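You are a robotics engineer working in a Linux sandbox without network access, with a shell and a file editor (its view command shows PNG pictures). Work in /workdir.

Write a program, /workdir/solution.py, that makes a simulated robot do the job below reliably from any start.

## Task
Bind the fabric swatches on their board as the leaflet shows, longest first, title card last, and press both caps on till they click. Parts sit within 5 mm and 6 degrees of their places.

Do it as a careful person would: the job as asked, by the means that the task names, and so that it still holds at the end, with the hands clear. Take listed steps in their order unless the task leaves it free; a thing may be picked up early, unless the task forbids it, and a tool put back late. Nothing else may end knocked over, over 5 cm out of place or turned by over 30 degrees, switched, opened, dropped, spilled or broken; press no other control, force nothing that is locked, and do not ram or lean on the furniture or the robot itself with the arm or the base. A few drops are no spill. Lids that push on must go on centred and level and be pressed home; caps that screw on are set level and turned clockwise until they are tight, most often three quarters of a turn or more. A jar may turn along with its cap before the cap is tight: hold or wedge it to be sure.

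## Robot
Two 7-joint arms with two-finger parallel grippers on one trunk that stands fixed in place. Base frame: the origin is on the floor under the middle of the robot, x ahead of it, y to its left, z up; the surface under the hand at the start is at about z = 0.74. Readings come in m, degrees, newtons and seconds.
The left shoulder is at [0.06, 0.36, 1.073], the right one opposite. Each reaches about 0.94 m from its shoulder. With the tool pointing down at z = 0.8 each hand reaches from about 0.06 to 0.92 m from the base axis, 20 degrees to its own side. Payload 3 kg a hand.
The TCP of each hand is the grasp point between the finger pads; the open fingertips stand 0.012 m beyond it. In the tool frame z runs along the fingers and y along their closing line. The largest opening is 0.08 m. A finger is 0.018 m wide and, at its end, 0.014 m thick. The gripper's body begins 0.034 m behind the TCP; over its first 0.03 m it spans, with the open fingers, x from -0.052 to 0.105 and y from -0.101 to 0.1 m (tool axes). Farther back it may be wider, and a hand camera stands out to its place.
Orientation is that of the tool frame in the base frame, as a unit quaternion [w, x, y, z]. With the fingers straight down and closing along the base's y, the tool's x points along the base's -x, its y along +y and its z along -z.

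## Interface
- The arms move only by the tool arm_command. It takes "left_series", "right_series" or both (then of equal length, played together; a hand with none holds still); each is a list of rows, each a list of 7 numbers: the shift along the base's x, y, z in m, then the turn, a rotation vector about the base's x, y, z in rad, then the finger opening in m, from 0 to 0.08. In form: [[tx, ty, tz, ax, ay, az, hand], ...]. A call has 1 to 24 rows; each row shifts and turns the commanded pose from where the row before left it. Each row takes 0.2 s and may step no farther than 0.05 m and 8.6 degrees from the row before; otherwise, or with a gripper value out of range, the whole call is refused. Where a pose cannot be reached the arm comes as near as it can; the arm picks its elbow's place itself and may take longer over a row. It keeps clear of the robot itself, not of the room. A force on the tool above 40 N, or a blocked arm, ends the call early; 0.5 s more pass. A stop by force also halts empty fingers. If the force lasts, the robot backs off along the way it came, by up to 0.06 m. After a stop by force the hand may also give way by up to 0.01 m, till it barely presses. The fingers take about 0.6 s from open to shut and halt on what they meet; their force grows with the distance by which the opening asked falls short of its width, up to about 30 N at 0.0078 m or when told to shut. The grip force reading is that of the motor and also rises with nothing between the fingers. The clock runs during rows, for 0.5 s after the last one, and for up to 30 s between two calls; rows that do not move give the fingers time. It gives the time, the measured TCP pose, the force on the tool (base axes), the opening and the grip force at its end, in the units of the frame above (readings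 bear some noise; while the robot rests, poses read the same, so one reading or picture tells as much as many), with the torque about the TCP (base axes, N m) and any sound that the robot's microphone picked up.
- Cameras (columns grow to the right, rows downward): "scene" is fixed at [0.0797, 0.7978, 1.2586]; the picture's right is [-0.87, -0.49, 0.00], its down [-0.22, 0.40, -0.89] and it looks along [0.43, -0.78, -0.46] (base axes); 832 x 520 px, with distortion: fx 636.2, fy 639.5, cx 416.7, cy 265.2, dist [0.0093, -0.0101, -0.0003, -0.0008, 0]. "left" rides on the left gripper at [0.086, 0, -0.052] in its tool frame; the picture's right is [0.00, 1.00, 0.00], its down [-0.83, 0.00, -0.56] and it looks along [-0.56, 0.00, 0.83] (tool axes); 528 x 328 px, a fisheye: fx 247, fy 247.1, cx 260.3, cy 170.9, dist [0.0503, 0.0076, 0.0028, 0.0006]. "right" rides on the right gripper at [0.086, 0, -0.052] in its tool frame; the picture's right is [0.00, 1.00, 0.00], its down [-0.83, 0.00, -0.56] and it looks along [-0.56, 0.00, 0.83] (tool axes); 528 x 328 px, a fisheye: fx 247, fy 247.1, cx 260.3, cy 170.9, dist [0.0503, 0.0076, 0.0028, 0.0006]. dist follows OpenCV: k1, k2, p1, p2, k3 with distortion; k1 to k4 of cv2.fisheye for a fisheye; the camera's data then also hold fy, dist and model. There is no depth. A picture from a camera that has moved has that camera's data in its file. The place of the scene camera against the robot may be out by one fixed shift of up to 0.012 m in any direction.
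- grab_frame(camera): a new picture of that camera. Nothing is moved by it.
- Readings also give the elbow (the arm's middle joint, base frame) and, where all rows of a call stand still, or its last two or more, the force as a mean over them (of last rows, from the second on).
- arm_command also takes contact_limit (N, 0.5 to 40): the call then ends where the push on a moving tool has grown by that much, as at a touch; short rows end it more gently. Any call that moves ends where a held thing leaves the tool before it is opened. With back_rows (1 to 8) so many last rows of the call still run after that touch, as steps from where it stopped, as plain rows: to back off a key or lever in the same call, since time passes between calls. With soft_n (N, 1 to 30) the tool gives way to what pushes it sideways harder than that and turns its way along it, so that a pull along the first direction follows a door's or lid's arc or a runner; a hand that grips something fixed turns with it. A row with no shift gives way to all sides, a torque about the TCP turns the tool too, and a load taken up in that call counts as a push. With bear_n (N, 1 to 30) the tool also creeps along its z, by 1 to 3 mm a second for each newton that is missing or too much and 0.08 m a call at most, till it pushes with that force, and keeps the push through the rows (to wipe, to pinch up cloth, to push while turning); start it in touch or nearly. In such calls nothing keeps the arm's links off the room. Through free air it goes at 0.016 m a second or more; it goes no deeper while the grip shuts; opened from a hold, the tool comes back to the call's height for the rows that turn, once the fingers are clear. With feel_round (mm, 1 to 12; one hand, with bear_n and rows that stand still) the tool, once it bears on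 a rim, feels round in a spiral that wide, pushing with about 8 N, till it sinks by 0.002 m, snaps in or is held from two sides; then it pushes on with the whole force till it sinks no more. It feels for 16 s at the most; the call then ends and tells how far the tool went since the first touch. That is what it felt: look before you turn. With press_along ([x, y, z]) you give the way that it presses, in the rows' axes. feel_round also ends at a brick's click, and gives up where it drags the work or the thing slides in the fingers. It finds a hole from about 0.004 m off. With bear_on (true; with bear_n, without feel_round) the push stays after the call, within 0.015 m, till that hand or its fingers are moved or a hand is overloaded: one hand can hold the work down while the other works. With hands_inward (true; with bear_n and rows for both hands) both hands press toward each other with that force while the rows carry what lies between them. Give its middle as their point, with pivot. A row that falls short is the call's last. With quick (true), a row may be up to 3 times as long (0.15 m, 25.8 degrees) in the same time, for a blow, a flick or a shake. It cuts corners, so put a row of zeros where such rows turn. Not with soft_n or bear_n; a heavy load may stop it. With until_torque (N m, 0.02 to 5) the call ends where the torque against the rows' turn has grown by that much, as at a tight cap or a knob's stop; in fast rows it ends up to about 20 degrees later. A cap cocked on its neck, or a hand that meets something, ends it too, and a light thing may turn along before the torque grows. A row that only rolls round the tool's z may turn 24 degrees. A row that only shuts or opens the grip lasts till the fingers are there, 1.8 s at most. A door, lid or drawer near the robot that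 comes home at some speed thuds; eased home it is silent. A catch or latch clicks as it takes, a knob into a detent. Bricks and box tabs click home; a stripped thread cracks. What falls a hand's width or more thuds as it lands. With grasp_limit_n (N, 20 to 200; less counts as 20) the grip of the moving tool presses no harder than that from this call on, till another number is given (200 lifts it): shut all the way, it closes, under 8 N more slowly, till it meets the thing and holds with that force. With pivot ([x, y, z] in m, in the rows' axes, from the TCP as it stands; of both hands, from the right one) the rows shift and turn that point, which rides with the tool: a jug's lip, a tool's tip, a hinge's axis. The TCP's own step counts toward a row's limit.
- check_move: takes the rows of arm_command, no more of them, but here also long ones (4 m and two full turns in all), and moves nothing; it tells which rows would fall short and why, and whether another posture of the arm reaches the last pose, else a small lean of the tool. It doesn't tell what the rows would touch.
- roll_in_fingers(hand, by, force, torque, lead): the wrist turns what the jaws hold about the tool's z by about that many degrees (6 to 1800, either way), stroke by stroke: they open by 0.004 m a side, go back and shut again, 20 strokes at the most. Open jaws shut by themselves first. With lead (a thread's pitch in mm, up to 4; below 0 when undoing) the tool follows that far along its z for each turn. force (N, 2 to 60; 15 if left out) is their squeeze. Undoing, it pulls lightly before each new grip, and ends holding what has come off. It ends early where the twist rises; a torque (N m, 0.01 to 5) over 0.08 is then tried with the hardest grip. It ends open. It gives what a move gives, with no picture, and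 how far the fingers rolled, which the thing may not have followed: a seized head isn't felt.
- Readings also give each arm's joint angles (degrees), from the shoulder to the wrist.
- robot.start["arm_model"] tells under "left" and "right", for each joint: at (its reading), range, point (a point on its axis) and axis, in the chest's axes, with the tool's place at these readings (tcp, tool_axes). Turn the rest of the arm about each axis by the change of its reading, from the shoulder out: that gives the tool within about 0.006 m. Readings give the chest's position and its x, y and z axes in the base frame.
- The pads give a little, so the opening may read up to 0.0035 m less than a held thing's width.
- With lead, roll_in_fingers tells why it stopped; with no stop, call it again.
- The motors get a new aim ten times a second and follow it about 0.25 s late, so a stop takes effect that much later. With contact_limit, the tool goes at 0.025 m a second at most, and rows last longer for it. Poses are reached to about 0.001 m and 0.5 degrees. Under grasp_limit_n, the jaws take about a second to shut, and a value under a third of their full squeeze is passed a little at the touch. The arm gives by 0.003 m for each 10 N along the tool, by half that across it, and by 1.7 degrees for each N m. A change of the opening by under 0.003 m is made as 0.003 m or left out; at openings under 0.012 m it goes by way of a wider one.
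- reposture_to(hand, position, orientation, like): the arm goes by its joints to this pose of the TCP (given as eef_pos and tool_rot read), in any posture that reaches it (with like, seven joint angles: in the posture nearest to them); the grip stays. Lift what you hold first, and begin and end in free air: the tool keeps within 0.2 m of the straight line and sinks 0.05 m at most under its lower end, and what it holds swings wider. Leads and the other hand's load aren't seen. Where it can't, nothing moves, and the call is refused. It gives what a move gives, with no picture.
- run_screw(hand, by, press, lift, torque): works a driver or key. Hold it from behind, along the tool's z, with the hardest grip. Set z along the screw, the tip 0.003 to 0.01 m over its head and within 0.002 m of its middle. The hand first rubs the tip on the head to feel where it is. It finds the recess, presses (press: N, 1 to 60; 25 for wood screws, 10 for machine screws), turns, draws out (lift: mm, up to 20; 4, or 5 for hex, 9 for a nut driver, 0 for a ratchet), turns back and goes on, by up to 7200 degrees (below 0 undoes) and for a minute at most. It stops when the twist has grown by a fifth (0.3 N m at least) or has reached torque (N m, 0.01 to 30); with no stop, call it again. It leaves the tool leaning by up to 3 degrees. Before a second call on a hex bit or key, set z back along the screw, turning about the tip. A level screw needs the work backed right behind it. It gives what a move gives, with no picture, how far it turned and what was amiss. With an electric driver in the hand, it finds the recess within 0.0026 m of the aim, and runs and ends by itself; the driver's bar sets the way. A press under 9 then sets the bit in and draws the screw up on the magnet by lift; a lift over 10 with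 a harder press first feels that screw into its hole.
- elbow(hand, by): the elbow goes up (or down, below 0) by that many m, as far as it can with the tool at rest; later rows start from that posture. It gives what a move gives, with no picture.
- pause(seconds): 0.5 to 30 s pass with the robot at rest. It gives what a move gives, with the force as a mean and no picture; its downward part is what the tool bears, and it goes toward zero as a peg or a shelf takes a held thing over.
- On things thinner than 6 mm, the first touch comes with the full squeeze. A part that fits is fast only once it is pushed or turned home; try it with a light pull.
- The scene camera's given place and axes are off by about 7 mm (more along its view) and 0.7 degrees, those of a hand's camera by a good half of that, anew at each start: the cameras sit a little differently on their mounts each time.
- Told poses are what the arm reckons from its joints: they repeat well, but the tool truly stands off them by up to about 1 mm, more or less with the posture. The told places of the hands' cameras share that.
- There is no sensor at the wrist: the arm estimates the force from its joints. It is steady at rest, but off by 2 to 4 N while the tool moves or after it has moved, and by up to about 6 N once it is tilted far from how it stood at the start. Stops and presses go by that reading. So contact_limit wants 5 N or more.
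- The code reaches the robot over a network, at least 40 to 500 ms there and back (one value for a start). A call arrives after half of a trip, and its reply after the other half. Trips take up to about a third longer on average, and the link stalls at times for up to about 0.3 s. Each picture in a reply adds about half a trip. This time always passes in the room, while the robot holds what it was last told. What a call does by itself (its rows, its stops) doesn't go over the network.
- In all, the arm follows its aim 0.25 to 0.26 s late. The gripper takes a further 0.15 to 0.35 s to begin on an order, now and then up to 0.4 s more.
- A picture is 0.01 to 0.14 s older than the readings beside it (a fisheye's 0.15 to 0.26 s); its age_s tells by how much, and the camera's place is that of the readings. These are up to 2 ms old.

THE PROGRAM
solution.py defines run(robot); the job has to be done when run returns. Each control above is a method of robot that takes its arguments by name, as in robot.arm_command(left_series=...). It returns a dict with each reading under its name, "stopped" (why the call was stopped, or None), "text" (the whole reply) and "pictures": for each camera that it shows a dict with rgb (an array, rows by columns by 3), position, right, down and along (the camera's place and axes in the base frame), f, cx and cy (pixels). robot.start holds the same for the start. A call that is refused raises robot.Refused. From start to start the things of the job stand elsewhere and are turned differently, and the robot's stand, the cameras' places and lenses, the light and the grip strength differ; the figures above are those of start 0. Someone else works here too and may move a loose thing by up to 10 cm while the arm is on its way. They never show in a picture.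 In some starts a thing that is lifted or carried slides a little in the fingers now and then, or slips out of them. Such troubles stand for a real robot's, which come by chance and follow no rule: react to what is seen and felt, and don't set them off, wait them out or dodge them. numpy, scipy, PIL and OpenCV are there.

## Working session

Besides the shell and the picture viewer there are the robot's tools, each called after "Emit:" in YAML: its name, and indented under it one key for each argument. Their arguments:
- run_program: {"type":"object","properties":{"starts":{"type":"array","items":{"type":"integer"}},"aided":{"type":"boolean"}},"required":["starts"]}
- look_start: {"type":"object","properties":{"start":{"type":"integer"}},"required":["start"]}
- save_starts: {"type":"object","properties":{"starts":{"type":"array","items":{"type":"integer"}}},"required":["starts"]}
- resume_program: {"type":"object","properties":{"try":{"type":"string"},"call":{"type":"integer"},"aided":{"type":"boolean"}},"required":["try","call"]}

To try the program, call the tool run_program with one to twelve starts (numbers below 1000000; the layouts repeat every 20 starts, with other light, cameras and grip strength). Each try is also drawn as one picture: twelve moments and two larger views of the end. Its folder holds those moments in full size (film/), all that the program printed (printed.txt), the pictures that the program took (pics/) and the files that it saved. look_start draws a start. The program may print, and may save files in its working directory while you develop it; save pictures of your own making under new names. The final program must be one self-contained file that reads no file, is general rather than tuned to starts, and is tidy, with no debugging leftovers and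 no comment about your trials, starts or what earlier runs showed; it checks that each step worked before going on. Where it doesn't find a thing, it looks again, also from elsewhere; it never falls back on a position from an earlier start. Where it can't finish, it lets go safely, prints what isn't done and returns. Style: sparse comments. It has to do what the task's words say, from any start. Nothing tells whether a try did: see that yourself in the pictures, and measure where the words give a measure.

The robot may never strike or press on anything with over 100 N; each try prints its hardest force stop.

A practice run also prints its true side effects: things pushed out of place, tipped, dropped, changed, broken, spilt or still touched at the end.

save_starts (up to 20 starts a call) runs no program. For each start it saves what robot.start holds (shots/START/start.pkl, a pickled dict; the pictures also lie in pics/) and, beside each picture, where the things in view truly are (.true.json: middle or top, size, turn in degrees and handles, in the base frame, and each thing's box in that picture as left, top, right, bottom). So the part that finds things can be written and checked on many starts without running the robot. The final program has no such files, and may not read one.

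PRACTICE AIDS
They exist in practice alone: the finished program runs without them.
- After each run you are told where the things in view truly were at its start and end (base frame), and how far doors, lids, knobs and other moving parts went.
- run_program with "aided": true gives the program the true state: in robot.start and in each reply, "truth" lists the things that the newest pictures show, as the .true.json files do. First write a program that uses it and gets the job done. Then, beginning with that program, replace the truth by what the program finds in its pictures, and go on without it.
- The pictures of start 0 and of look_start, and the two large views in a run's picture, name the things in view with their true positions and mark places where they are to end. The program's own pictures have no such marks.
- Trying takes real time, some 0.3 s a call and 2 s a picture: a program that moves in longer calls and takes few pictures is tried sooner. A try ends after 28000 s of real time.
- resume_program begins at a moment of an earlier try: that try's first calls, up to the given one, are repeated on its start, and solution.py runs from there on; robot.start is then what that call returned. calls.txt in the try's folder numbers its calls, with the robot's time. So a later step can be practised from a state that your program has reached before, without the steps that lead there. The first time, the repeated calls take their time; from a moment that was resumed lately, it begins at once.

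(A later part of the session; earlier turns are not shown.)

```bash
cd /workdir/dev; wc -l p*.py dbg.py inject.py; cat p1_head.py p2_view.py p3_cards.py
```

```text
  118 p1_head.py
  165 p2_view.py
  169 p3_cards.py
  219 p4_brass.py
  233 p5_hand.py
  140 p6_scene.py
  551 p7_job.py
   76 dbg.py
   28 inject.py
 1699 total
"""Binds the fabric swatches on their board, longest first, title card last, and presses both caps on."""
import copy

import cv2
import numpy as np
from scipy.optimize import linear_sum_assignment
from scipy.spatial import cKDTree
from scipy.spatial.transform import Rotation

MM = 0.001
UP = np.array([0.0, 0.0, 1.0])
TABLE = 0.74
CARRY = TABLE + 0.1
LEAFLET_SLOPE = 0.5

LENGTHS = np.array([168, 153, 138, 123, 108, 93, 78, 63]) * MM
TITLE = len(LENGTHS) - 1
WIDTH, THICK, HOLE_R, HOLE_GAP, MARGIN = 56 * MM, 5 * MM, 3.25 * MM, 32 * MM, 13 * MM
HOLES = np.array([[0, HOLE_GAP / 2, 0], [0, -HOLE_GAP / 2, 0]])
ON_REST, SPINE_TOP = TABLE + 16 * MM, TABLE + 5 * MM

BOARD_L, BOARD_W, BOARD_END = 195 * MM, 72 * MM, 30 * MM
BOARD_TOP, POST_TOP, POST_R = TABLE + 12 * MM, TABLE + 62 * MM, 2.25 * MM
WOOD = np.array([0.27, -0.45])

# A cap's profile as (height over its middle, radius), and the height of its middle when it is home.
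CAP_R, CAP_H = 8.2 * MM, 16 * MM
CAP_PROFILE = np.array([(8.4, 2), (7.4, 5.5), (5.4, 8.15), (-7, 8.15), (-7.8, 7.3)]) * MM
CAP_HOME = TABLE + 60 * MM


def turn(yaw, pitch=0.0):
    """Frame whose x heads toward yaw and rises by pitch (degrees)."""
    (c, cp), (s, sp) = np.cos(np.radians([yaw, pitch])), np.sin(np.radians([yaw, pitch]))
    return np.array([[c * cp, -s, -c * sp], [s * cp, c, -s * sp], [sp, 0, cp]])


def heading(axis):
    return np.degrees(np.arctan2(axis[1], axis[0]))


def elevation(axis):
    return np.degrees(np.arctan2(axis[2], np.hypot(axis[0], axis[1])))


def wrap(angle):
    return (angle + 180) % 360 - 180


def spin(vector):
    return Rotation.from_rotvec(vector).as_matrix()


def at_height(p, z):
    return np.array([p[0], p[1], z])


def apart(a, b):
    return float(np.hypot(a[0] - b[0], a[1] - b[1]))


def lattice(xs, ys, zs=(0.0,)):
    return np.stack(np.meshgrid(xs, ys, zs, indexing="ij"), -1).reshape(-1, 3)


def patch(x0, x1, half_width, z, step=4 * MM):
    xs = np.linspace(x0, x1, int((x1 - x0) / step) + 2)
    return lattice(xs, np.linspace(-half_width, half_width, int(2 * half_width / step) + 2), [z])


def circle(count):
    angles = np.arange(count) * 2 * np.pi / count
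    return np.stack([np.cos(angles), np.sin(angles), np.zeros(count)], 1)


def ramp(x, low, high):
    return np.clip((x - low) / (high - low), 0, 1)


class Thing:
    """A loose part with a pose, in the base frame or, while it is held, in the tool's."""

    def __init__(self, place, axes):
        self.place, self.axes, self.support = place, axes, 0.0

    @property
    def yaw(self):
        return heading(self.axes[:, 0])

    @property
    def tilt(self):
        return 90 - elevation(self.axes[:, 2])

    def points(self, local):
        return self.place + np.asarray(local) @ self.axes.T

    def moved(self, place, axes=None):
        twin = copy.copy(self)
        twin.place, twin.axes = place, self.axes if axes is None else axes
        return twin

    def held_by(self, tcp, axes):
        return self.moved((self.place - tcp) @ axes, axes.T @ self.axes)

    def carried_by(self, tcp, axes):
        return self.moved(tcp + axes @ self.place, axes @ self.axes)

    def tool_pose(self, place, axes):
        """Pose of the hand that brings this held thing to the given pose."""
        tool = axes @ self.axes.T
        return place - tool @ self.place, tool

    def gaps(self, points):
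        """Level distances of the points from it; below 0 over and under it."""
        ways = circle(16) @ turn(self.yaw).T
        return (points @ ways.T - (self.corners() @ ways.T).max(0)).max(1)


# ---------------------------------------------------------------- pictures

class Camera:
    """What has been learnt of one hand camera: its mounting error and its colour cast."""

    def __init__(self):
        self.error = np.zeros(6)
        self.gain = np.ones(3, np.float32)
        self.casts = []
        self.sightings = []

    def learn_cast(self, view):
        points = lattice(np.arange(0.36, 0.76, 0.01), np.arange(-0.45, 0.55, 0.01), [TABLE])
        raw = view.pick(view.rgb, points[view.sees(points)])
        raw = raw[(raw.min(1) > 25) & (raw.max(1) < 250)]
        if len(raw) < 200:
            return
        chroma = np.log(raw / raw[:, 1:2])
        mode = np.median(chroma, 0)
        for radius in (0.15, 0.08, 0.05):
            near = np.linalg.norm(chroma - mode, axis=1) < radius
            if near.any():
                mode = chroma[near].mean(0)
        self.casts.append(mode)
        self.gain = np.exp(np.median(self.casts, 0)).astype(np.float32)

    def calibrate(self):
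        """Fits the mounting error to the holes of cards that were seen on their rests from several places."""
        def misses(error):
            self.error = error
            out = [error[:3] / np.radians(0.4), error[3:] / (4 * MM)]
            for group in self.sightings:
                seen = np.array([view.hit(pixels, ON_REST)[:, :2] for view, pixels, _ in group])
                sigma = np.array([s for _, _, s in group])
                loose = np.hypot(sigma, 0.25 * MM)
                middles, gaps = seen.mean(1), seen[:, 0] - seen[:, 1]
                gap = np.average(gaps, 0, sigma ** -2)
                out.append(((middles - np.average(middles, 0, loose ** -2)) / loose[:, None]).ravel())
                out.append(((gaps - gap * HOLE_GAP / np.linalg.norm(gap)) / sigma[:, None]).ravel())
            return np.concatenate(out)

        error = self.error
        for scale in (30, 8, 3, 2, 2):
            miss = misses(error)
            slope = np.array([misses(error + step) - miss for step in 1e-5 * np.eye(6)]).T / 1e-5
            weight = 1 / np.sqrt(1 + (miss / scale) ** 2)
            weight[:6] = 1
            error = error - np.linalg.lstsq(slope * weight[:, None], miss * weight, rcond=None)[0]
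        self.error = error
        places = [np.array([view.hit(pixels, ON_REST).mean(0) for view, pixels, _ in group]) for group in self.sightings]
        return float(np.percentile(np.concatenate([np.linalg.norm(p - p.mean(0), axis=1) for p in places]), 90))


class View:
    """A hand camera's picture, with the pose of the hand that took it."""

    def __init__(self, picture, camera, tcp, axes, opening):
        self.camera, self.tcp, self.axes = camera, tcp, axes
        self.rgb = np.asarray(picture["rgb"], np.float32)
        self.told_place = np.array(picture["position"], float)
        self.told_axes = Rotation.from_matrix(np.array([picture[k] for k in ("right", "down", "along")]).T).as_matrix()
        self.focal = np.array([picture["f"], picture["fy"]])
        self.middle = np.array([picture["cx"], picture["cy"]])
        self.lens = np.array(picture["dist"], float)
        self.clear = self._clear_part(opening)

    @property
    def place(self):
        return self.told_place + self.told_axes @ self.camera.error[3:]

    @property
    def frame(self):
        return self.told_axes @ spin(self.camera.error[:3])

    def _stretch(self, angle):
        return 1 + sum(k * angle ** (2 * i + 2) for i, k in enumerate(self.lens))

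    def project(self, points):
        q = (points - self.place) @ self.frame
        off = np.hypot(q[..., 0], q[..., 1]) + 1e-12
        angle = np.arctan2(off, q[..., 2])
        return q[..., :2] * (angle * self._stretch(angle) / off)[..., None] * self.focal + self.middle

    def hit(self, pixels, z):
        """Where the pixels' rays meet the level plane at z."""
        m = (pixels - self.middle) / self.focal
        angle = off = np.linalg.norm(m, axis=-1, keepdims=True) + 1e-12
        for _ in range(8):
            angle = off / self._stretch(angle)
        ray = np.concatenate([m * np.sin(angle) / off, np.cos(angle)], -1) @ self.frame.T
        return self.place + ray * (z - self.place[2]) / ray[..., 2:]

    def _clear_part(self, opening):
        rows, cols = np.indices(self.rgb.shape[:2])
        clear = (np.hypot(cols - self.middle[0], rows - self.middle[1]) < 1.1 * self.focal[0]).astype(np.uint8)
        clear[:2] = clear[-2:] = clear[:, :2] = clear[:, -2:] = 0
        for side in (-1, 1):
            pad = lattice([-0.011, 0.011], side * (opening / 2 + np.array([-0.001, 0.017])), [-0.011, 0.012])
            root = lattice([-0.013, 0.013], side * (opening / 2 + np.array([0.008, 0.03])), [-0.04, -0.022])
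            heel = lattice([-0.02, 0.023], side * np.array([0.045, 0.105]), [-0.06, -0.035])
            for part in (pad, np.vstack([root, pad[(pad[:, 2] < 0) & (abs(pad[:, 1]) > opening / 2)]]), heel):
                self.hide(self.tcp + part @ self.axes.T, clear)
        return clear

    def hide(self, corners, clear=None):
        outline = cv2.convexHull(np.round(self.project(corners)).astype(np.int32))
        cv2.fillConvexPoly(self.clear if clear is None else clear, outline, 0)

    def pick(self, image, points, how=cv2.INTER_LINEAR):
        pixels = self.project(points).astype(np.float32).reshape(-1, 2)
        count = len(pixels)
        grid = np.resize(pixels, (count // 512 + 1, 512, 2))
        values = cv2.remap(image, grid, None, how, borderMode=cv2.BORDER_CONSTANT)
        return values.reshape(-1, *image.shape[2:])[:count].reshape(points.shape[:-1] + image.shape[2:])

    def sees(self, points):
        return self.pick(self.clear, points, cv2.INTER_NEAREST) > 0

    def colour(self, points):
        """Colours at the points, balanced so that the table is grey."""
        return np.maximum(self.pick(self.rgb, points, cv2.INTER_CUBIC), 0) / self.camera.gain

    def yellowness(self):
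        return -chroma(cv2.GaussianBlur(self.rgb, (0, 0), 0.7) / self.camera.gain)[..., 1]

    def grain(self, points):
        """Size of a pixel on a level surface at the points."""
        reach = np.linalg.norm(points - self.place, axis=-1)
        return reach / self.focal[0] * np.sqrt(reach / np.maximum(self.place[2] - points[..., 2], MM))


def chroma(colour):
    """Logarithms of red and blue over green."""
    logs = np.log(colour + 6)
    return np.stack([logs[..., 0] - logs[..., 1], logs[..., 2] - logs[..., 1]], -1)


def level_grid(centre, half_x, half_y, step, z):
    xs, ys = centre[0] + np.arange(-half_x, half_x, step), centre[1] + np.arange(-half_y, half_y, step)
    return lattice(xs, ys, [z]).reshape(len(xs), len(ys), 3)


def peaks(score, floor, spacing):
    top = cv2.dilate(score, np.ones((spacing, spacing), np.uint8))
    found = np.argwhere((score >= top) & (score > floor))
    return sorted(map(tuple, found), key=lambda at: -score[at])


def ring(radius):
    half = int(np.ceil(radius)) + 1
    rows, cols = np.indices((2 * half + 1, 2 * half + 1)) - half
    return (abs(np.hypot(rows, cols) - radius) < 0.6).astype(np.uint8)


def best_step(strength, offsets):
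    """Place and height of the peak of each row, preferring those near offset 0."""
    at = np.argmax((strength * np.exp(-0.8 * (offsets / offsets[-1]) ** 2))[:, 1:-1], 1) + 1
    rows = np.arange(len(at))
    for _ in range(3):
        at = np.clip(at + np.argmax([strength[rows, at + k] for k in (-1, 0, 1)], 0) - 1, 1, len(offsets) - 2)
    a, b, c = (strength[rows, at + k] for k in (-1, 0, 1))
    shift = np.clip(0.5 * (a - c) / np.minimum(a - 2 * b + c, -1e-9), -1, 1)
    return offsets[at] + shift * (offsets[1] - offsets[0]), np.where((b >= a) & (b >= c), b, 0)


# ---------------------------------------------------------------- cards

class Card(Thing):
    """Its frame lies on its top face midway between the holes, with x toward the punched end."""

    width = WIDTH

    def __init__(self, place, axes, length=None, title=False):
        super().__init__(place, axes)
        self.length, self.title, self.tint, self.grain = length, title, np.zeros(2), MM

    def corners(self, margin=0.0):
        ends = [MARGIN - self.length - margin, MARGIN + margin]
        return self.points(lattice(ends, [-WIDTH / 2 - margin, WIDTH / 2 + margin], [-THICK, 0]))

    def skin(self):
        return self.points(patch(MARGIN - self.length, MARGIN, WIDTH / 2, 0))


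def card_edges(length, title):
    """Points on a card's edges, their normals, their weights and whether they lie on its outline."""
    rows = []
    for angle in np.arange(0, 2 * np.pi, np.pi / 8):
        normal = np.array([np.cos(angle), np.sin(angle), 0])
        rows += [(hole + HOLE_R * normal, normal, 1.0, False) for hole in HOLES]
    for y in np.linspace(-24, 24, 13) * MM:
        rows.append(([MARGIN, y, 0], [1, 0, 0], 0.8, True))
        if not title:
            rows.append(([-MARGIN, y, 0], [1, 0, 0], 0.3, False))
    for x in np.arange(10 * MM, MARGIN - length + 5 * MM, -4 * MM):
        rows += [([x, s * WIDTH / 2, 0], [0, s, 0], 0.6 if x > -MARGIN else 0.4, True) for s in (-1, 1)]
    return [np.array(column) for column in zip(*rows)]


def fit_card(view, card, level=True, windows=(2.5, 1.5, 1.0)):
    """The card moved onto its edges in the picture; a level card keeps its tilt."""
    card = copy.copy(card)
    local, normals, weights, outline = card_edges(min(card.length or LENGTHS[-1], 0.11), card.title)
    along = np.cross(normals, UP)
    free = [0, 1, 2, 5] if level else list(range(6))
    first = card.place, card.axes
    for window in windows:
        grain = float(view.grain(card.place))
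        half = max(window * MM, 2 * grain)
        offsets = np.linspace(-half, half, 21)
        spread = np.where(np.arange(len(local)) < 32, 0.3, 1.3)[:, None] * np.linspace(-1, 1, 3) * MM
        probes = (local[:, None, None] + offsets[None, :, None, None] * normals[:, None, None]
                  + spread[:, None, :, None] * along[:, None, None])
        step = 0.6 * grain * normals[:, None, None]
        ahead, behind = (view.colour(card.points(probes + s * step)).mean(2) for s in (1, -1))
        bright = np.maximum(ahead, behind).max((1, 2))[:, None] + 15
        shift, strength = best_step(np.linalg.norm(ahead - behind, axis=2) / bright, offsets)

        eye = (view.place - card.place) @ card.axes - local
        facing = np.sum(eye * normals, 1)
        usable = view.sees(card.points(probes[:, ::10, 1])).all(1) & ~(outline & (facing * THICK > 0.5 * MM * eye[:, 2]))
        weight = weights * usable * ramp(strength, 0.03, 0.12)
        # An edge point fixes the card only across the plane through the edge and the camera.
        across = normals - np.outer(facing / eye[:, 2], UP)
        jacobian = np.hstack([across, np.cross(local, across)])[:, free]
        drift = np.r_[(card.place - first[0]) @ card.axes, Rotation.from_matrix(first[1].T @ card.axes).as_rotvec()][free]
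        prior = np.diag(0.3 * grain / np.array([0.01, 0.01, 0.01, 0.1, 0.2, 0.2])[free])
        x, miss = np.zeros(len(free)), shift
        for scale in np.geomspace(half, 0.5 * grain, 6):
            w = weight / np.sqrt(1 + (miss / scale) ** 2)
            x = np.linalg.lstsq(np.vstack([jacobian * w[:, None], prior]), np.r_[shift * w, -prior @ drift], rcond=None)[0]
            miss = shift - jacobian @ x
        move = np.zeros(6)
        move[free] = x
        card.place, card.axes = card.points(move[:3]), card.axes @ spin(move[3:])
    good = (strength > 0.05) & (abs(miss) < max(0.45 * MM, 0.9 * grain))
    card.support = float(np.sum(good * usable * weights) / max(np.sum(usable * weights), 35))
    card.grain = grain
    return card


def fabric_profile(view, card):
    """Chroma, pattern strength and visibility of the strip behind the card's header, by millimetres from its end."""
    xs = MARGIN - np.arange(-4, 200) * MM
    points = card.points(lattice(xs, np.arange(-25, 26) * MM)).reshape(len(xs), 51, 3)
    colour, seen = view.colour(points), view.sees(points)
    light = np.log(colour.mean(2) + 10)
    spots = cv2.morphologyEx(cv2.GaussianBlur(light, (0, 0), 0.8), cv2.MORPH_TOPHAT, np.ones((5, 5), np.uint8))
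    lanes = [np.s_[:, 1:10], np.s_[:, 41:50]]
    pattern = np.stack([spots[lane].max(1) for lane in lanes], 1)
    pattern = cv2.morphologyEx(pattern, cv2.MORPH_CLOSE, np.ones((9, 1), np.uint8))
    tint = np.stack([chroma(colour[lane].mean(1)) for lane in lanes], 1)
    visible = np.stack([seen[lane].all(1) for lane in lanes], 1)
    return tint[4:], pattern[4:], visible[4:]


def read_fabric(view, card):
    """Sets the card's tint and, if its far end shows, its length; returns how much it looks like fabric."""
    tint, pattern, visible = fabric_profile(view, card)
    near = visible[30:58]
    if near.sum() < 16:
        return 0.0
    card.tint, usual = tint[30:58][near].mean(0), np.median(pattern[30:58][near])
    tint = cv2.blur(tint, (1, 7))
    off = np.linalg.norm(tint - card.tint, axis=2)
    vivid = np.linalg.norm(card.tint)
    like = 1 - ramp(off, 0.03 + 0.3 * vivid, 0.05 + 0.6 * vivid)
    if vivid < 0.15:
        like = np.minimum(like, ramp(pattern / usual, 0.35, 0.65))
    votes = ((2 * like - 1) * visible).sum(1)
    end = 55 + int(np.argmax(np.cumsum(votes[55:185])))
    card.length = (end + (5 if vivid < 0.15 else 1)) * MM if visible[end - 4:end + 10].any(1).all() else None
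    woody = np.linalg.norm(card.tint - WOOD) < 0.16
    return float(np.mean(like[30:58][near]) * max(ramp(usual, 0.03, 0.1), ramp(vivid, 0.1, 0.4) * (0.5 if woody else 1)))


def is_title(colour):
    return chroma(colour)[0] < -0.3


def best_pose(view, card):
    """The card fitted as lying level or, where that fits clearly worse, as tilted."""
    level = fit_card(view, card)
    if level.support > 0.93 or level.grain > 1.3 * MM:
        return level
    guesses = [card.moved(card.place, card.axes @ spin(np.radians([roll, pitch, 0])))
               for roll, pitch in ((0, 0), (0, 12), (0, -12), (0, 26), (0, -26), (16, 0), (-16, 0), (16, 16), (-16, 16))]
    free = max((fit_card(view, guess, False, (3.5, 2.0, 1.0)) for guess in guesses), key=lambda fit: fit.support)
    return free if free.tilt > 3 and free.support > level.support + 0.08 else level


def hole_pairs(view):
    """Middles and headings of the pairs of dark spots that may be a card's holes."""
    step, height = 0.8 * MM, view.place[2] - ON_REST
    grid = level_grid(view.place, min(0.3, 1.5 * height), min(0.32, 1.7 * height), step, ON_REST)
    light = cv2.GaussianBlur(np.log(view.colour(grid)[..., 1] + 10), (0, 0), 1.0)
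    usable = cv2.erode((view.sees(grid) & (view.grain(grid) < 2.1 * MM)).astype(np.uint8), ring(7))
    score = (cv2.erode(light, ring(5.8 * MM / step)) - cv2.GaussianBlur(light, (0, 0), 1.3)) * usable
    holes = [grid[at] for at in peaks(score, 0.12, 9)[:80]]
    for i, a in enumerate(holes):
        for b in holes[:i]:
            scale = HOLE_GAP / max(apart(a, b), MM)
            if 1 - 0.055 / height < scale < 1.06 + 0.012 / height:
                middle = (a + b) / 2
                yield view.place + (middle - view.place) * (scale if abs(scale - 1) > 0.04 else 1), heading(a - b)


def find_cards(view, tints=None):
    """The cards whose two holes show in the picture: level ones, or in any pose those of the given tints."""
    plain = lattice(np.array([-9, -6.5, 6.5, 9]) * MM, np.linspace(-23, 23, 12) * MM)
    cards = []
    for middle, across in hole_pairs(view):
        header = view.colour(middle + plain @ turn(across + 90).T)
        if np.log(header[:, 1] + 10).std() > 0.3 or chroma(header).std(0).max() > 0.07:
            continue
        title = is_title(header.mean(0))
        if not title and np.linalg.norm(chroma(header.mean(0))) > 0.22:
            continue
        options, scores = [], []
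        for side in (90, -90):
            card = (fit_card if tints is None else best_pose)(view, Card(middle, turn(across + side), title=title))
            score = read_fabric(view, card) * card.support
            if title:
                score *= card.tint[0] < -0.3
            elif tints is not None:
                score *= 1 - ramp(min(np.linalg.norm(card.tint - tint) for tint in tints), 0.09, 0.16)
            options.append(card)
            scores.append(score)
        card = options[int(np.argmax(scores))]
        if card.support > 0.5 and max(scores) > 0.3 and min(scores) < 0.8 * max(scores):
            cards.append(card)
    return cards
```

```bash
cd /workdir/dev; cat p4_brass.py p5_hand.py
```

```text
# ---------------------------------------------------------------- posts and caps

def post_outline(view, tip, floor):
    """Points on the outline of a post that shows down to floor, and their level normals."""
    depths, radii = np.array([0, 3 * MM, POST_TOP - floor]), np.array([1.3 * MM, POST_R, POST_R])
    away = tip - view.place
    bearing, distance = np.arctan2(away[1], away[0]), np.hypot(away[0], away[1])
    angles = bearing + np.arange(24) * np.pi / 12
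    support = (distance * np.cos(angles - bearing)[:, None] + radii) / (depths - away[2])
    depth, radius = (column[np.argmax(support, 1)] for column in (depths, radii))
    if distance > 1.5 * POST_R:
        flank = np.linspace(depths[1], depths[2], 9)[1:-1]
        tangent = np.arccos(-POST_R / distance)
        angles = np.r_[angles, np.repeat([bearing + tangent, bearing - tangent], len(flank))]
        depth, radius = np.r_[depth, flank, flank], np.r_[radius, np.full(2 * len(flank), POST_R)]
    normals = np.stack([np.cos(angles), np.sin(angles), 0 * angles], 1)
    return tip + radius[:, None] * normals - np.outer(depth, UP), normals


def brass_edges(view, points, normals, half):
    """How far along their normals the points lie from where brass ends, and how clear that edge is."""
    grain = view.grain(points).mean()
    half = max(half, 2 * grain)
    offsets = np.linspace(-half, half, 21)
    probes = points[:, None] + offsets[:, None] * normals[:, None]
    inner, outer = (view.colour(probes + s * 0.7 * grain * normals[:, None]) for s in (-1, 1))
    bright = np.maximum(inner, outer).max((1, 2))[:, None] + 15
    shift, strength = best_step((inner - outer) @ np.array([0.3, 0.5, -1.0]) / bright, offsets)
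    return shift, ramp(strength, 0.01, 0.06) * view.sees(probes[:, ::10]).all(1)


def robust_step(normals, shift, weight, prior, grain):
    """The move that brings an outline onto its edges, and the misses that remain; its size may give a little."""
    jacobian, miss = np.column_stack([normals, np.ones(len(normals))]), shift
    for scale in np.geomspace(4 * grain, 0.5 * grain, 6):
        w = weight / np.sqrt(1 + (miss / scale) ** 2)
        x = np.linalg.lstsq(np.vstack([jacobian * w[:, None], np.diag([*prior, 1])]), np.r_[shift * w, 0, 0, 0, 0], rcond=None)[0]
        miss = shift - jacobian @ x
    return x[:3], miss


def fit_post(view, tip, floor):
    """A post's tip moved onto its outline, and how many points of the outline agree."""
    tip, grain = at_height(tip, POST_TOP), float(view.grain(tip))
    for half in (1.8, 1.2, 1.0):
        points, normals = post_outline(view, tip, floor)
        shift, weight = brass_edges(view, points, normals, half * MM)
        behind = view.hit(view.project(points), floor)
        weight *= np.where(np.linalg.norm((behind - tip)[:, :2], axis=1) > HOLE_R + 0.6 * MM, 1, 0.25)
        move, miss = robust_step(normals, shift, weight, (0.05, 0.05, 1), grain)
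        tip = tip + move
    return tip, float(np.sum(weight[abs(miss) < max(0.4 * MM, grain)]))


class Board:
    """Its frame lies midway between the posts, with x toward the end that they stand at."""

    def __init__(self, left, right, grain):
        self.tips = np.array([at_height(left, POST_TOP), at_height(right, POST_TOP)])
        self.place, self.yaw, self.grain = self.tips.mean(0), wrap(heading(left - right) - 90), grain

    def points(self, local):
        """Local x and y, with z as in the base frame."""
        return at_height(self.place, 0) + np.asarray(local) @ turn(self.yaw).T

    def stack(self, count, margin=0.0):
        layers = [lattice([MARGIN - LENGTHS[i] - margin, MARGIN + margin], [-WIDTH / 2 - margin, WIDTH / 2 + margin],
                          [BOARD_TOP, stack_top(i + 1)]) for i in range(count)]
        return [self.points(layer) for layer in layers]


def stack_top(count):
    return BOARD_TOP + count * THICK


def find_tips(view, floor):
    """Places where the picture shows a thin upright brass rod between floor and the posts' height."""
    yellow = view.yellowness()
    thin = cv2.morphologyEx(yellow, cv2.MORPH_TOPHAT, np.ones((21, 21), np.uint8))
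    pixels = np.argwhere((thin > 0.22) & (yellow > 0.3) & (view.clear > 0))[:, ::-1]
    tips = view.hit(pixels.astype(float), POST_TOP - 2 * MM)
    tips = tips[(view.grain(tips) < 1.8 * MM) & (np.sum((tips - view.place) * view.frame[:, 2], 1) > 0)]
    if not len(tips):
        return []
    away = (tips - view.place) * [1, 1, 0]
    away /= np.linalg.norm(away, axis=1, keepdims=True) + 1e-9
    clear = POST_R + 1.2 * MM + view.grain(tips)[:, None]
    beside = np.cross(away, UP) * clear
    rod = tips - np.linspace(0, 0.8 * (POST_TOP - 2 * MM - floor), 7)[:, None, None] * UP
    core = view.pick(yellow, rod)
    contrast = core - np.maximum(view.pick(yellow, rod + beside), view.pick(yellow, rod - beside))
    end = core[0] - view.pick(yellow, tips + away * clear)
    score = np.minimum(np.sort(contrast, 0)[:5].mean(0), end) + 0.1 * (contrast[0] + end)
    found = []
    for i in np.argsort(-score)[:600]:
        if score[i] > 0.2 and all(apart(tips[i], tip) > 5 * MM for tip, _ in found):
            found.append((tips[i], float(score[i])))
    fits = [(*fit_post(view, tip, floor), score) for tip, score in found[:12]]
    return [(tip, score) for tip, agree, score in fits if agree > 4]


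def is_wood(colour):
    red, blue = np.moveaxis(chroma(colour), -1, 0)
    return (red > 0.1) & (red < 0.42) & (blue < -0.14) & (blue > -0.62)


def rim_match(view, board, count):
    """How well wood fills the board's rim and ends outside it, from -1 to 1."""
    def border(grow, z):
        xs = np.linspace(BOARD_END - BOARD_L + 12 * MM, BOARD_END - 12 * MM, 20)
        sides = lattice(xs, [-BOARD_W / 2 - grow, BOARD_W / 2 + grow], [z])
        ends = lattice([BOARD_END - BOARD_L - grow, BOARD_END + grow], np.linspace(-24, 24, 10) * MM, [z])
        return board.points(np.vstack([sides, ends]))

    clear = view.clear.copy()
    for layer in board.stack(count, 2 * MM):
        view.hide(layer, clear)
    shares = []
    for points, wood in ((border(-4 * MM, BOARD_TOP), True), (border(12 * MM, TABLE + 6 * MM), False)):
        points = points[view.pick(clear, points, cv2.INTER_NEAREST) > 0]
        shares.append(np.sum(2.0 * (is_wood(view.colour(points)) == wood) - 1) / (len(points) + 4))
    return float(min(shares))


def shows_cap(view, posts):
    """Whether a cap shows on a post at each of the places."""
    probes = posts[:, None] * [1, 1, 0] + (CAP_HOME + 5 * MM) * UP + 5 * MM * circle(8)
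    return np.median(view.pick(view.yellowness(), probes), 1) > 0.65


def find_board(view, count, capped=False):
    """The board with that many cards on it and perhaps a cap on its left post, or None."""
    tips = find_tips(view, stack_top(count))
    best, most = None, 0.0
    for right, first in tips:
        grain, around = float(view.grain(right)), right + HOLE_GAP * circle(180)
        for left, second in [(left, first) for left in around[shows_cap(view, around)]] if capped else tips:
            if abs(apart(left, right) - HOLE_GAP) < MM + 2 * grain:
                board = Board(left, right, grain)
                match = rim_match(view, board, count)
                if match > 0.3 and match * min(first, second) > most:
                    best, most = board, match * min(first, second)
    return best


class Cap(Thing):
    """Its frame lies at its middle, with z toward the dome."""

    width = 2 * CAP_R
    shape = np.vstack([radius * circle(36) + height * UP for height, radius in CAP_PROFILE])

    def corners(self):
        return self.points(self.shape)

    def skin(self):
        return self.points(np.vstack([self.shape[::3], CAP_R * circle(12)]) * 1.1)


def frame_along(axis):
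    return turn(heading(axis), elevation(axis) - 90)


def cap_outline(view, cap):
    """Evenly spaced points on the cap's outline, in the plane through its middle that faces the camera, and their normals."""
    reach, frame = np.linalg.norm(cap.place - view.place), frame_along(cap.place - view.place)
    q = (cap.corners() - view.place) @ frame
    hull = cv2.convexHull((q[:, :2] / q[:, 2:] * reach).astype(np.float32))[:, 0]
    hull = np.vstack([hull, hull[:1]])
    way = np.r_[0, np.cumsum(np.linalg.norm(np.diff(hull, axis=0), axis=1))]
    flat = np.stack([np.interp(np.linspace(0, way[-1], 40, endpoint=False), way, column) for column in hull.T], 1)
    along = np.roll(flat, -1, 0) - np.roll(flat, 1, 0)
    normals = along[:, ::-1] * [1, -1] / np.linalg.norm(along, axis=1, keepdims=True)
    return cap.place + flat @ frame[:, :2].T, normals @ frame[:, :2].T


def fit_cap(views, cap):
    """The cap moved onto its outline; with one picture it keeps its height."""
    grain = np.mean([np.linalg.norm(view.place - cap.place) / view.focal[0] for view in views])
    for half in (3.0, 1.8, 1.2):
        outlines = [cap_outline(view, cap) for view in views]
        shift, weight = np.hstack([brass_edges(view, *outline, half * MM) for view, outline in zip(views, outlines)])
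        normals = np.vstack([normals for _, normals in outlines])
        move, miss = robust_step(normals, shift, weight, (0.05, 0.05, 0.05 if len(views) > 1 else 50), grain)
        cap = cap.moved(cap.place + move)
    shown = sum(view.sees(points).sum() for view, (points, _) in zip(views, outlines))
    cap.support = float(np.sum(weight * np.exp(-0.5 * (miss / max(0.3 * MM, 0.6 * grain)) ** 2)) / max(shown, 25 * len(views)))
    return cap


def bore_darkness(view, cap):
    """How much darker the middle of the cap's upper end is than all around it."""
    probes = cap.place + CAP_H / 2 * UP + np.array([MM, 5 * MM])[:, None, None] * circle(12)
    inner, outer = np.log(view.colour(probes)[..., 0] + 10)
    return float(np.percentile(outer, 20) - np.median(inner))


def best_cap(views, place, headings=36):
    """The cap near the place as it fits the pictures best: upright, on its head or on its side."""
    standing = fit_cap(views, Cap(place, turn(0)))
    lying = max((fit_cap(views, Cap(standing.place, frame_along(axis))) for axis in circle(headings)), key=lambda cap: cap.support)
    if lying.support > standing.support + 0.03:
        return lying
    if np.mean([bore_darkness(view, standing) for view in views]) > 0.1:
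        standing.axes = frame_along(-UP)
    return standing


def brass_blobs(view):
    """Pixels at the middles of the brass things of about a cap's size."""
    step, height = MM, view.place[2] - TABLE
    grid = level_grid(view.place, min(0.3, 2 * height), min(0.32, 2 * height), step, TABLE + CAP_H)
    yellow = view.pick(view.yellowness(), grid)
    usable = cv2.erode((view.sees(grid) & (view.grain(grid) < 2.1 * MM)).astype(np.uint8), ring(6))
    around = ring(17).astype(np.float32)
    core = cv2.blur(np.minimum(yellow, 1.1), (11, 11))
    score = cv2.GaussianBlur(core - cv2.filter2D(yellow, -1, around / around.sum()), (0, 0), 2) * usable * (core > 0.78)
    return [view.project(grid[at]) for at in peaks(score, 0.33, 15)[:8]]


# ---------------------------------------------------------------- moving

LENS = np.array([0.086, 0, -0.052])
# Boxes round the hand's body, its camera and the wrist (tool frame).
BODY = np.array([[[-0.023, -0.103, -0.06], [0.023, 0.103, -0.035]],
                 [[-0.053, -0.02, -0.12], [0.033, 0.02, -0.049]],
                 [[-0.033, -0.103, -0.12], [0.033, 0.103, -0.06]],
                 [[0.072, -0.018, -0.09], [0.113, 0.018, -0.049]],
                 [[-0.06, -0.06, -0.25], [0.06, 0.06, -0.12]]])
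BODY_CORNERS = np.vstack([lattice(*box.T) for box in BODY])


def posture(yaw, lean):
    """Tool axes with the camera toward yaw and the fingers leaning that way by lean (degrees)."""
    return turn(yaw, lean) * [1, -1, -1]


def lean_of(axes):
    return elevation(axes[:, 0])


def sight_angles(pose, points):
    """How far back from the tool's z the camera sees the points: its picture begins at -4 degrees, the fingers at 48."""
    local = (points - pose[0]) @ pose[1] - LENS
    return np.degrees(np.arctan2(-local[:, 0], local[:, 2]))


def finger_depth(axes):
    """How far the fingertips stand below the TCP."""
    return 0.012 * -axes[2, 2] + 0.009 * abs(axes[2, 0])


def landing(pose, openings, points):
    """How far above the pose the hand, coming down, meets the table or a point, with its fingers anywhere in openings."""
    inner, outer = np.array(openings) / 2
    finger = np.array([[[-0.009, inner, -0.012], [0.009, outer + 0.014, 0.012]],
                       [[-0.011, inner + 0.003, -0.024], [0.011, outer + 0.021, -0.012]],
                       [[-0.012, inner + 0.006, -0.036], [0.012, outer + 0.028, -0.024]]])
    boxes = np.vstack([finger, finger * [1, -1, 1], BODY[:4]])
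    up = np.where(abs(pose[1][2]) < 1e-6, 1e-6, pose[1][2])
    points = points[np.hypot(*(points - pose[0])[:, :2].T) < 0.14]
    times = (((points - pose[0]) @ pose[1]).T[None, None] - boxes[..., None]) / up[:, None]
    enter, leave = times.min(1).max(1), times.max(1).min(1)
    return float(np.max(leave[enter < leave], initial=TABLE - pose[0][2] - (boxes * up).min(1).sum(1).min()))


def strain(slack):
    return 2 * ramp(-slack, -0.035, 0) if slack > 2 * MM else np.inf


class Hand:
    def __init__(self, robot, name):
        self.robot, self.name = robot, name
        self.side = 1 if name == "left" else -1
        self.shoulder = np.array(robot.start["chest position"]) + robot.start["arm_model"][name]["point"][0]
        self.camera = Camera()
        self.grip, self.held = 0.08, None
        self.leaflet, self.parked, self.heard = np.inf, False, ""
        self._read(robot.start)

    def _read(self, reply):
        w, x, y, z = reply[self.name + "_tool_rot"]
        self.tcp, self.axes = np.array(reply[self.name + "_eef_pos"]), Rotation.from_quat([x, y, z, w]).as_matrix()
        self.opening, self.stopped, self.reply = reply[self.name + "_opening"], reply.get("stopped"), reply
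        if self.held and ("left the tool" in (self.stopped or "") or abs(self.opening - self.held.width) > 5 * MM):
            self.held = None
        self._listen(reply)

    def _listen(self, reply):
        self.heard += "".join(line for line in reply["text"].splitlines() if line.startswith("heard"))

    @property
    def pose(self):
        return self.tcp, self.axes

    @property
    def load(self):
        """The held thing in the base frame."""
        return self.held.carried_by(*self.pose)

    @property
    def wound_up(self):
        joints = self.reply[self.name + "_joint angles"]
        return abs(joints[0]) > 75 or abs(joints[2]) > 65 or abs(joints[4]) > 125

    def winding(self, axes):
        """The tool's heading, counted the way that this wrist can turn."""
        middle = 115 * self.side
        return middle + wrap(heading(axes[:, 1]) + 90 - middle)

    def slack(self, *poses):
        """Roughly how far the poses lie inside the arm's reach and the wrist's roll, and in front of the leaflet."""
        spare = []
        for tcp, axes in poses:
            flange = tcp - 0.207 * axes[:, 2] - self.shoulder
            outward = flange - axes[:, 2] * (flange @ axes[:, 2])
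            stretch = np.linalg.norm(flange - 0.088 * outward / np.linalg.norm(outward))
            roll = self.side * (self.winding(axes) - heading(flange))
            body = tcp + BODY_CORNERS @ axes.T
            gap = self.leaflet + np.min(LEAFLET_SLOPE * (body[:, 2] - TABLE) - body[:, 0])
            spare += [0.719 - stretch, (roll + 32) * 3 * MM, (295 - roll) * 3 * MM, 3 * gap + 6 * MM]
        return min(spare)

    def drawn_in(self, tcp, axes):
        """The pose, or the nearest one toward the shoulder that has some slack."""
        inward = turn(heading(self.shoulder - tcp))[:, 0]
        poses = [(tcp + pull * inward, axes) for pull in np.arange(0, 0.2, 0.01)]
        return max(poses, key=lambda pose: min(self.slack(pose), 0.01))

    def lookout(self, point, axes, height, slant=0.0):
        """The pose at that height from which the camera looks back at the point, by slant from straight down if it can."""
        angle = np.radians(np.clip(lean_of(axes) + slant, 16, 36))
        ray, lens = axes @ [-np.sin(angle), 0, np.cos(angle)], axes @ LENS
        return point - lens - ray * (point[2] - height - lens[2]) / ray[2], axes

    def between(self, start, goal, shares):
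        (p, a), (q, b) = start, goal
        first, last = self.winding(a), self.winding(b)
        rest = Rotation.from_matrix(turn(-last) @ b @ a.T @ turn(first)).as_rotvec()
        return [(p + t * (q - p), turn(first + t * (last - first)) @ spin(t * rest) @ turn(-first) @ a) for t in shares]

    def rows(self, start, goal, step=0.035):
        (_, a), (_, b) = self.between(start, goal, (0, 0.1))
        angle = 10 * np.degrees(Rotation.from_matrix(b @ a.T).magnitude())
        count = int(np.ceil(max(np.linalg.norm(goal[0] - start[0]) / step, angle / 7.0, 1)))
        poses = self.between(start, goal, np.linspace(0, 1, count + 1))
        return [[*(q - p), *Rotation.from_matrix(b @ a.T).as_rotvec(), self.grip] for (p, a), (q, b) in zip(poses, poses[1:])]

    def still(self, count):
        return [[0.0] * 6 + [self.grip]] * count

    def play(self, rows, **options):
        """Runs the rows; tells whether they ran to their end."""
        for i in range(0, len(rows), 24):
            series = {self.name + "_series": np.array(rows[i:i + 24], float).tolist()}
            self._read(self.robot.arm_command(**series, **options))
            self.parked = False
            if self.stopped or "out of reach" in self.reply["text"]:
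                return False
        return True

    def move(self, tcp, axes=None, step=0.035, **options):
        goal = np.array(tcp, float), self.axes if axes is None else axes
        done = self.play(self.rows(self.pose, goal, step) + self.still(1), **options)
        return done and np.linalg.norm(self.tcp - goal[0]) < 4 * MM

    def rise(self, z=CARRY):
        return self.tcp[2] > z or self.move(at_height(self.tcp, z))

    def lower(self, tcp, axes):
        """Goes down to the pose, slowly at the end, or till something is touched; tells whether it got there."""
        near = tcp + 4 * MM * UP, axes
        self.play(self.rows(self.pose, near) + self.rows(near, (tcp, axes), MM) + self.still(1), contact_limit=9)
        there = np.linalg.norm(self.tcp - tcp) < 2.5 * MM
        if self.stopped and there:
            self.move(self.tcp + 0.7 * MM * UP)
        return there

    def _via(self, start, goal):
        """A pose halfway, drawn toward the shoulder as far as the turn on the way needs."""
        (tcp, axes), = self.between(start, goal, [0.5])
        inward, enough, shares = turn(heading(self.shoulder - tcp))[:, 0], min(self.slack(start, goal), 0.012), [0.3, 0.6, 0.99]
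        return max(((tcp + pull * inward, axes) for pull in np.arange(0, 0.15, 0.02)),
                   key=lambda via: min(enough, self.slack(*self.between(start, via, shares), *self.between(goal, via, shares))))

    def _hop(self, tcp, axes, height):
        start, over, rows = self.pose, (at_height(tcp, height), axes), []
        if self.tcp[2] < height - 3 * MM:
            start = at_height(self.tcp, height), self.axes
            rows += self.rows(self.pose, start) + self.still(1)
        via = self._via(start, over)
        rows += self.rows(start, via) + self.rows(via, over) + self.still(1)
        if tcp[2] < height:
            rows += self.rows(over, (tcp, axes)) + self.still(1)
        return self.play(rows) and np.linalg.norm(self.tcp - tcp) < 4 * MM

    def travel(self, tcp, axes):
        """Goes over everything on the table to the pose; a wound-up arm is straightened on the way."""
        tcp, height = np.array(tcp, float), max(CARRY, tcp[2])
        if self._hop(tcp, axes, height):
            return True
        if self.stopped:
            return False
        self.park(straighten=True)
        return self._hop(tcp, axes, height)

    def park(self, straighten=False):
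        if self.parked and not straighten:
            return
        tcp, axes = np.array([0.58, 0.44 * self.side, 0.92]), posture(35 * self.side, 5)
        if not self._hop(tcp, axes, tcp[2]) or straighten or self.wound_up:
            x, y, z, w = Rotation.from_matrix(axes).as_quat()
            try:
                self._read(self.robot.reposture_to(hand=self.name, position=tcp.tolist(), orientation=[w, x, y, z],
                                                   like=[-9, 8, 0, 135, 0, 35, -150]))
            except self.robot.Refused:
                return
        self.parked = True

    def settle(self, tcp, axes):
        """Corrects the pose until the held thing stands where it should."""
        lever = self.held.place
        for gain in (1.0, 0.8, 0.6, 0.6, 0.5, 0.6, 0.5, 0.5):
            twist = Rotation.from_matrix(axes @ self.axes.T).as_rotvec()
            miss = tcp + axes @ lever - self.tcp - self.axes @ lever
            if np.hypot(*miss[:2]) < 0.3 * MM and abs(miss[2]) < 1.2 * MM and np.linalg.norm(twist) < 0.012:
                return True
            twist = twist * (np.linalg.norm(twist) > 0.006)
            by = (miss - np.cross(twist, self.axes @ lever)) * gain
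            if not self.play(self.rows(self.pose, (self.tcp + by, spin(twist * gain) @ self.axes))):
                return False
        return np.linalg.norm(miss) < 2 * MM

    def set_grip(self, opening, **options):
        self.grip, self.held = opening, None
        self.play(self.still(4), **options)

    def grasp(self, thing, force):
        """Shuts the fingers; tells whether they hold something of the thing's width, and opens them again if not."""
        opening = self.grip
        self.set_grip(0.0, grasp_limit_n=force)
        if abs(self.opening - thing.width) < 3.5 * MM:
            self.held = thing.held_by(*self.pose)
        else:
            self.set_grip(opening)
        return self.held is not None

    def look(self):
        reply = self.robot.grab_frame(camera=self.name)
        self._listen(reply)
        return View(reply["pictures"][self.name], self.camera, self.tcp, self.axes, self.opening)
```

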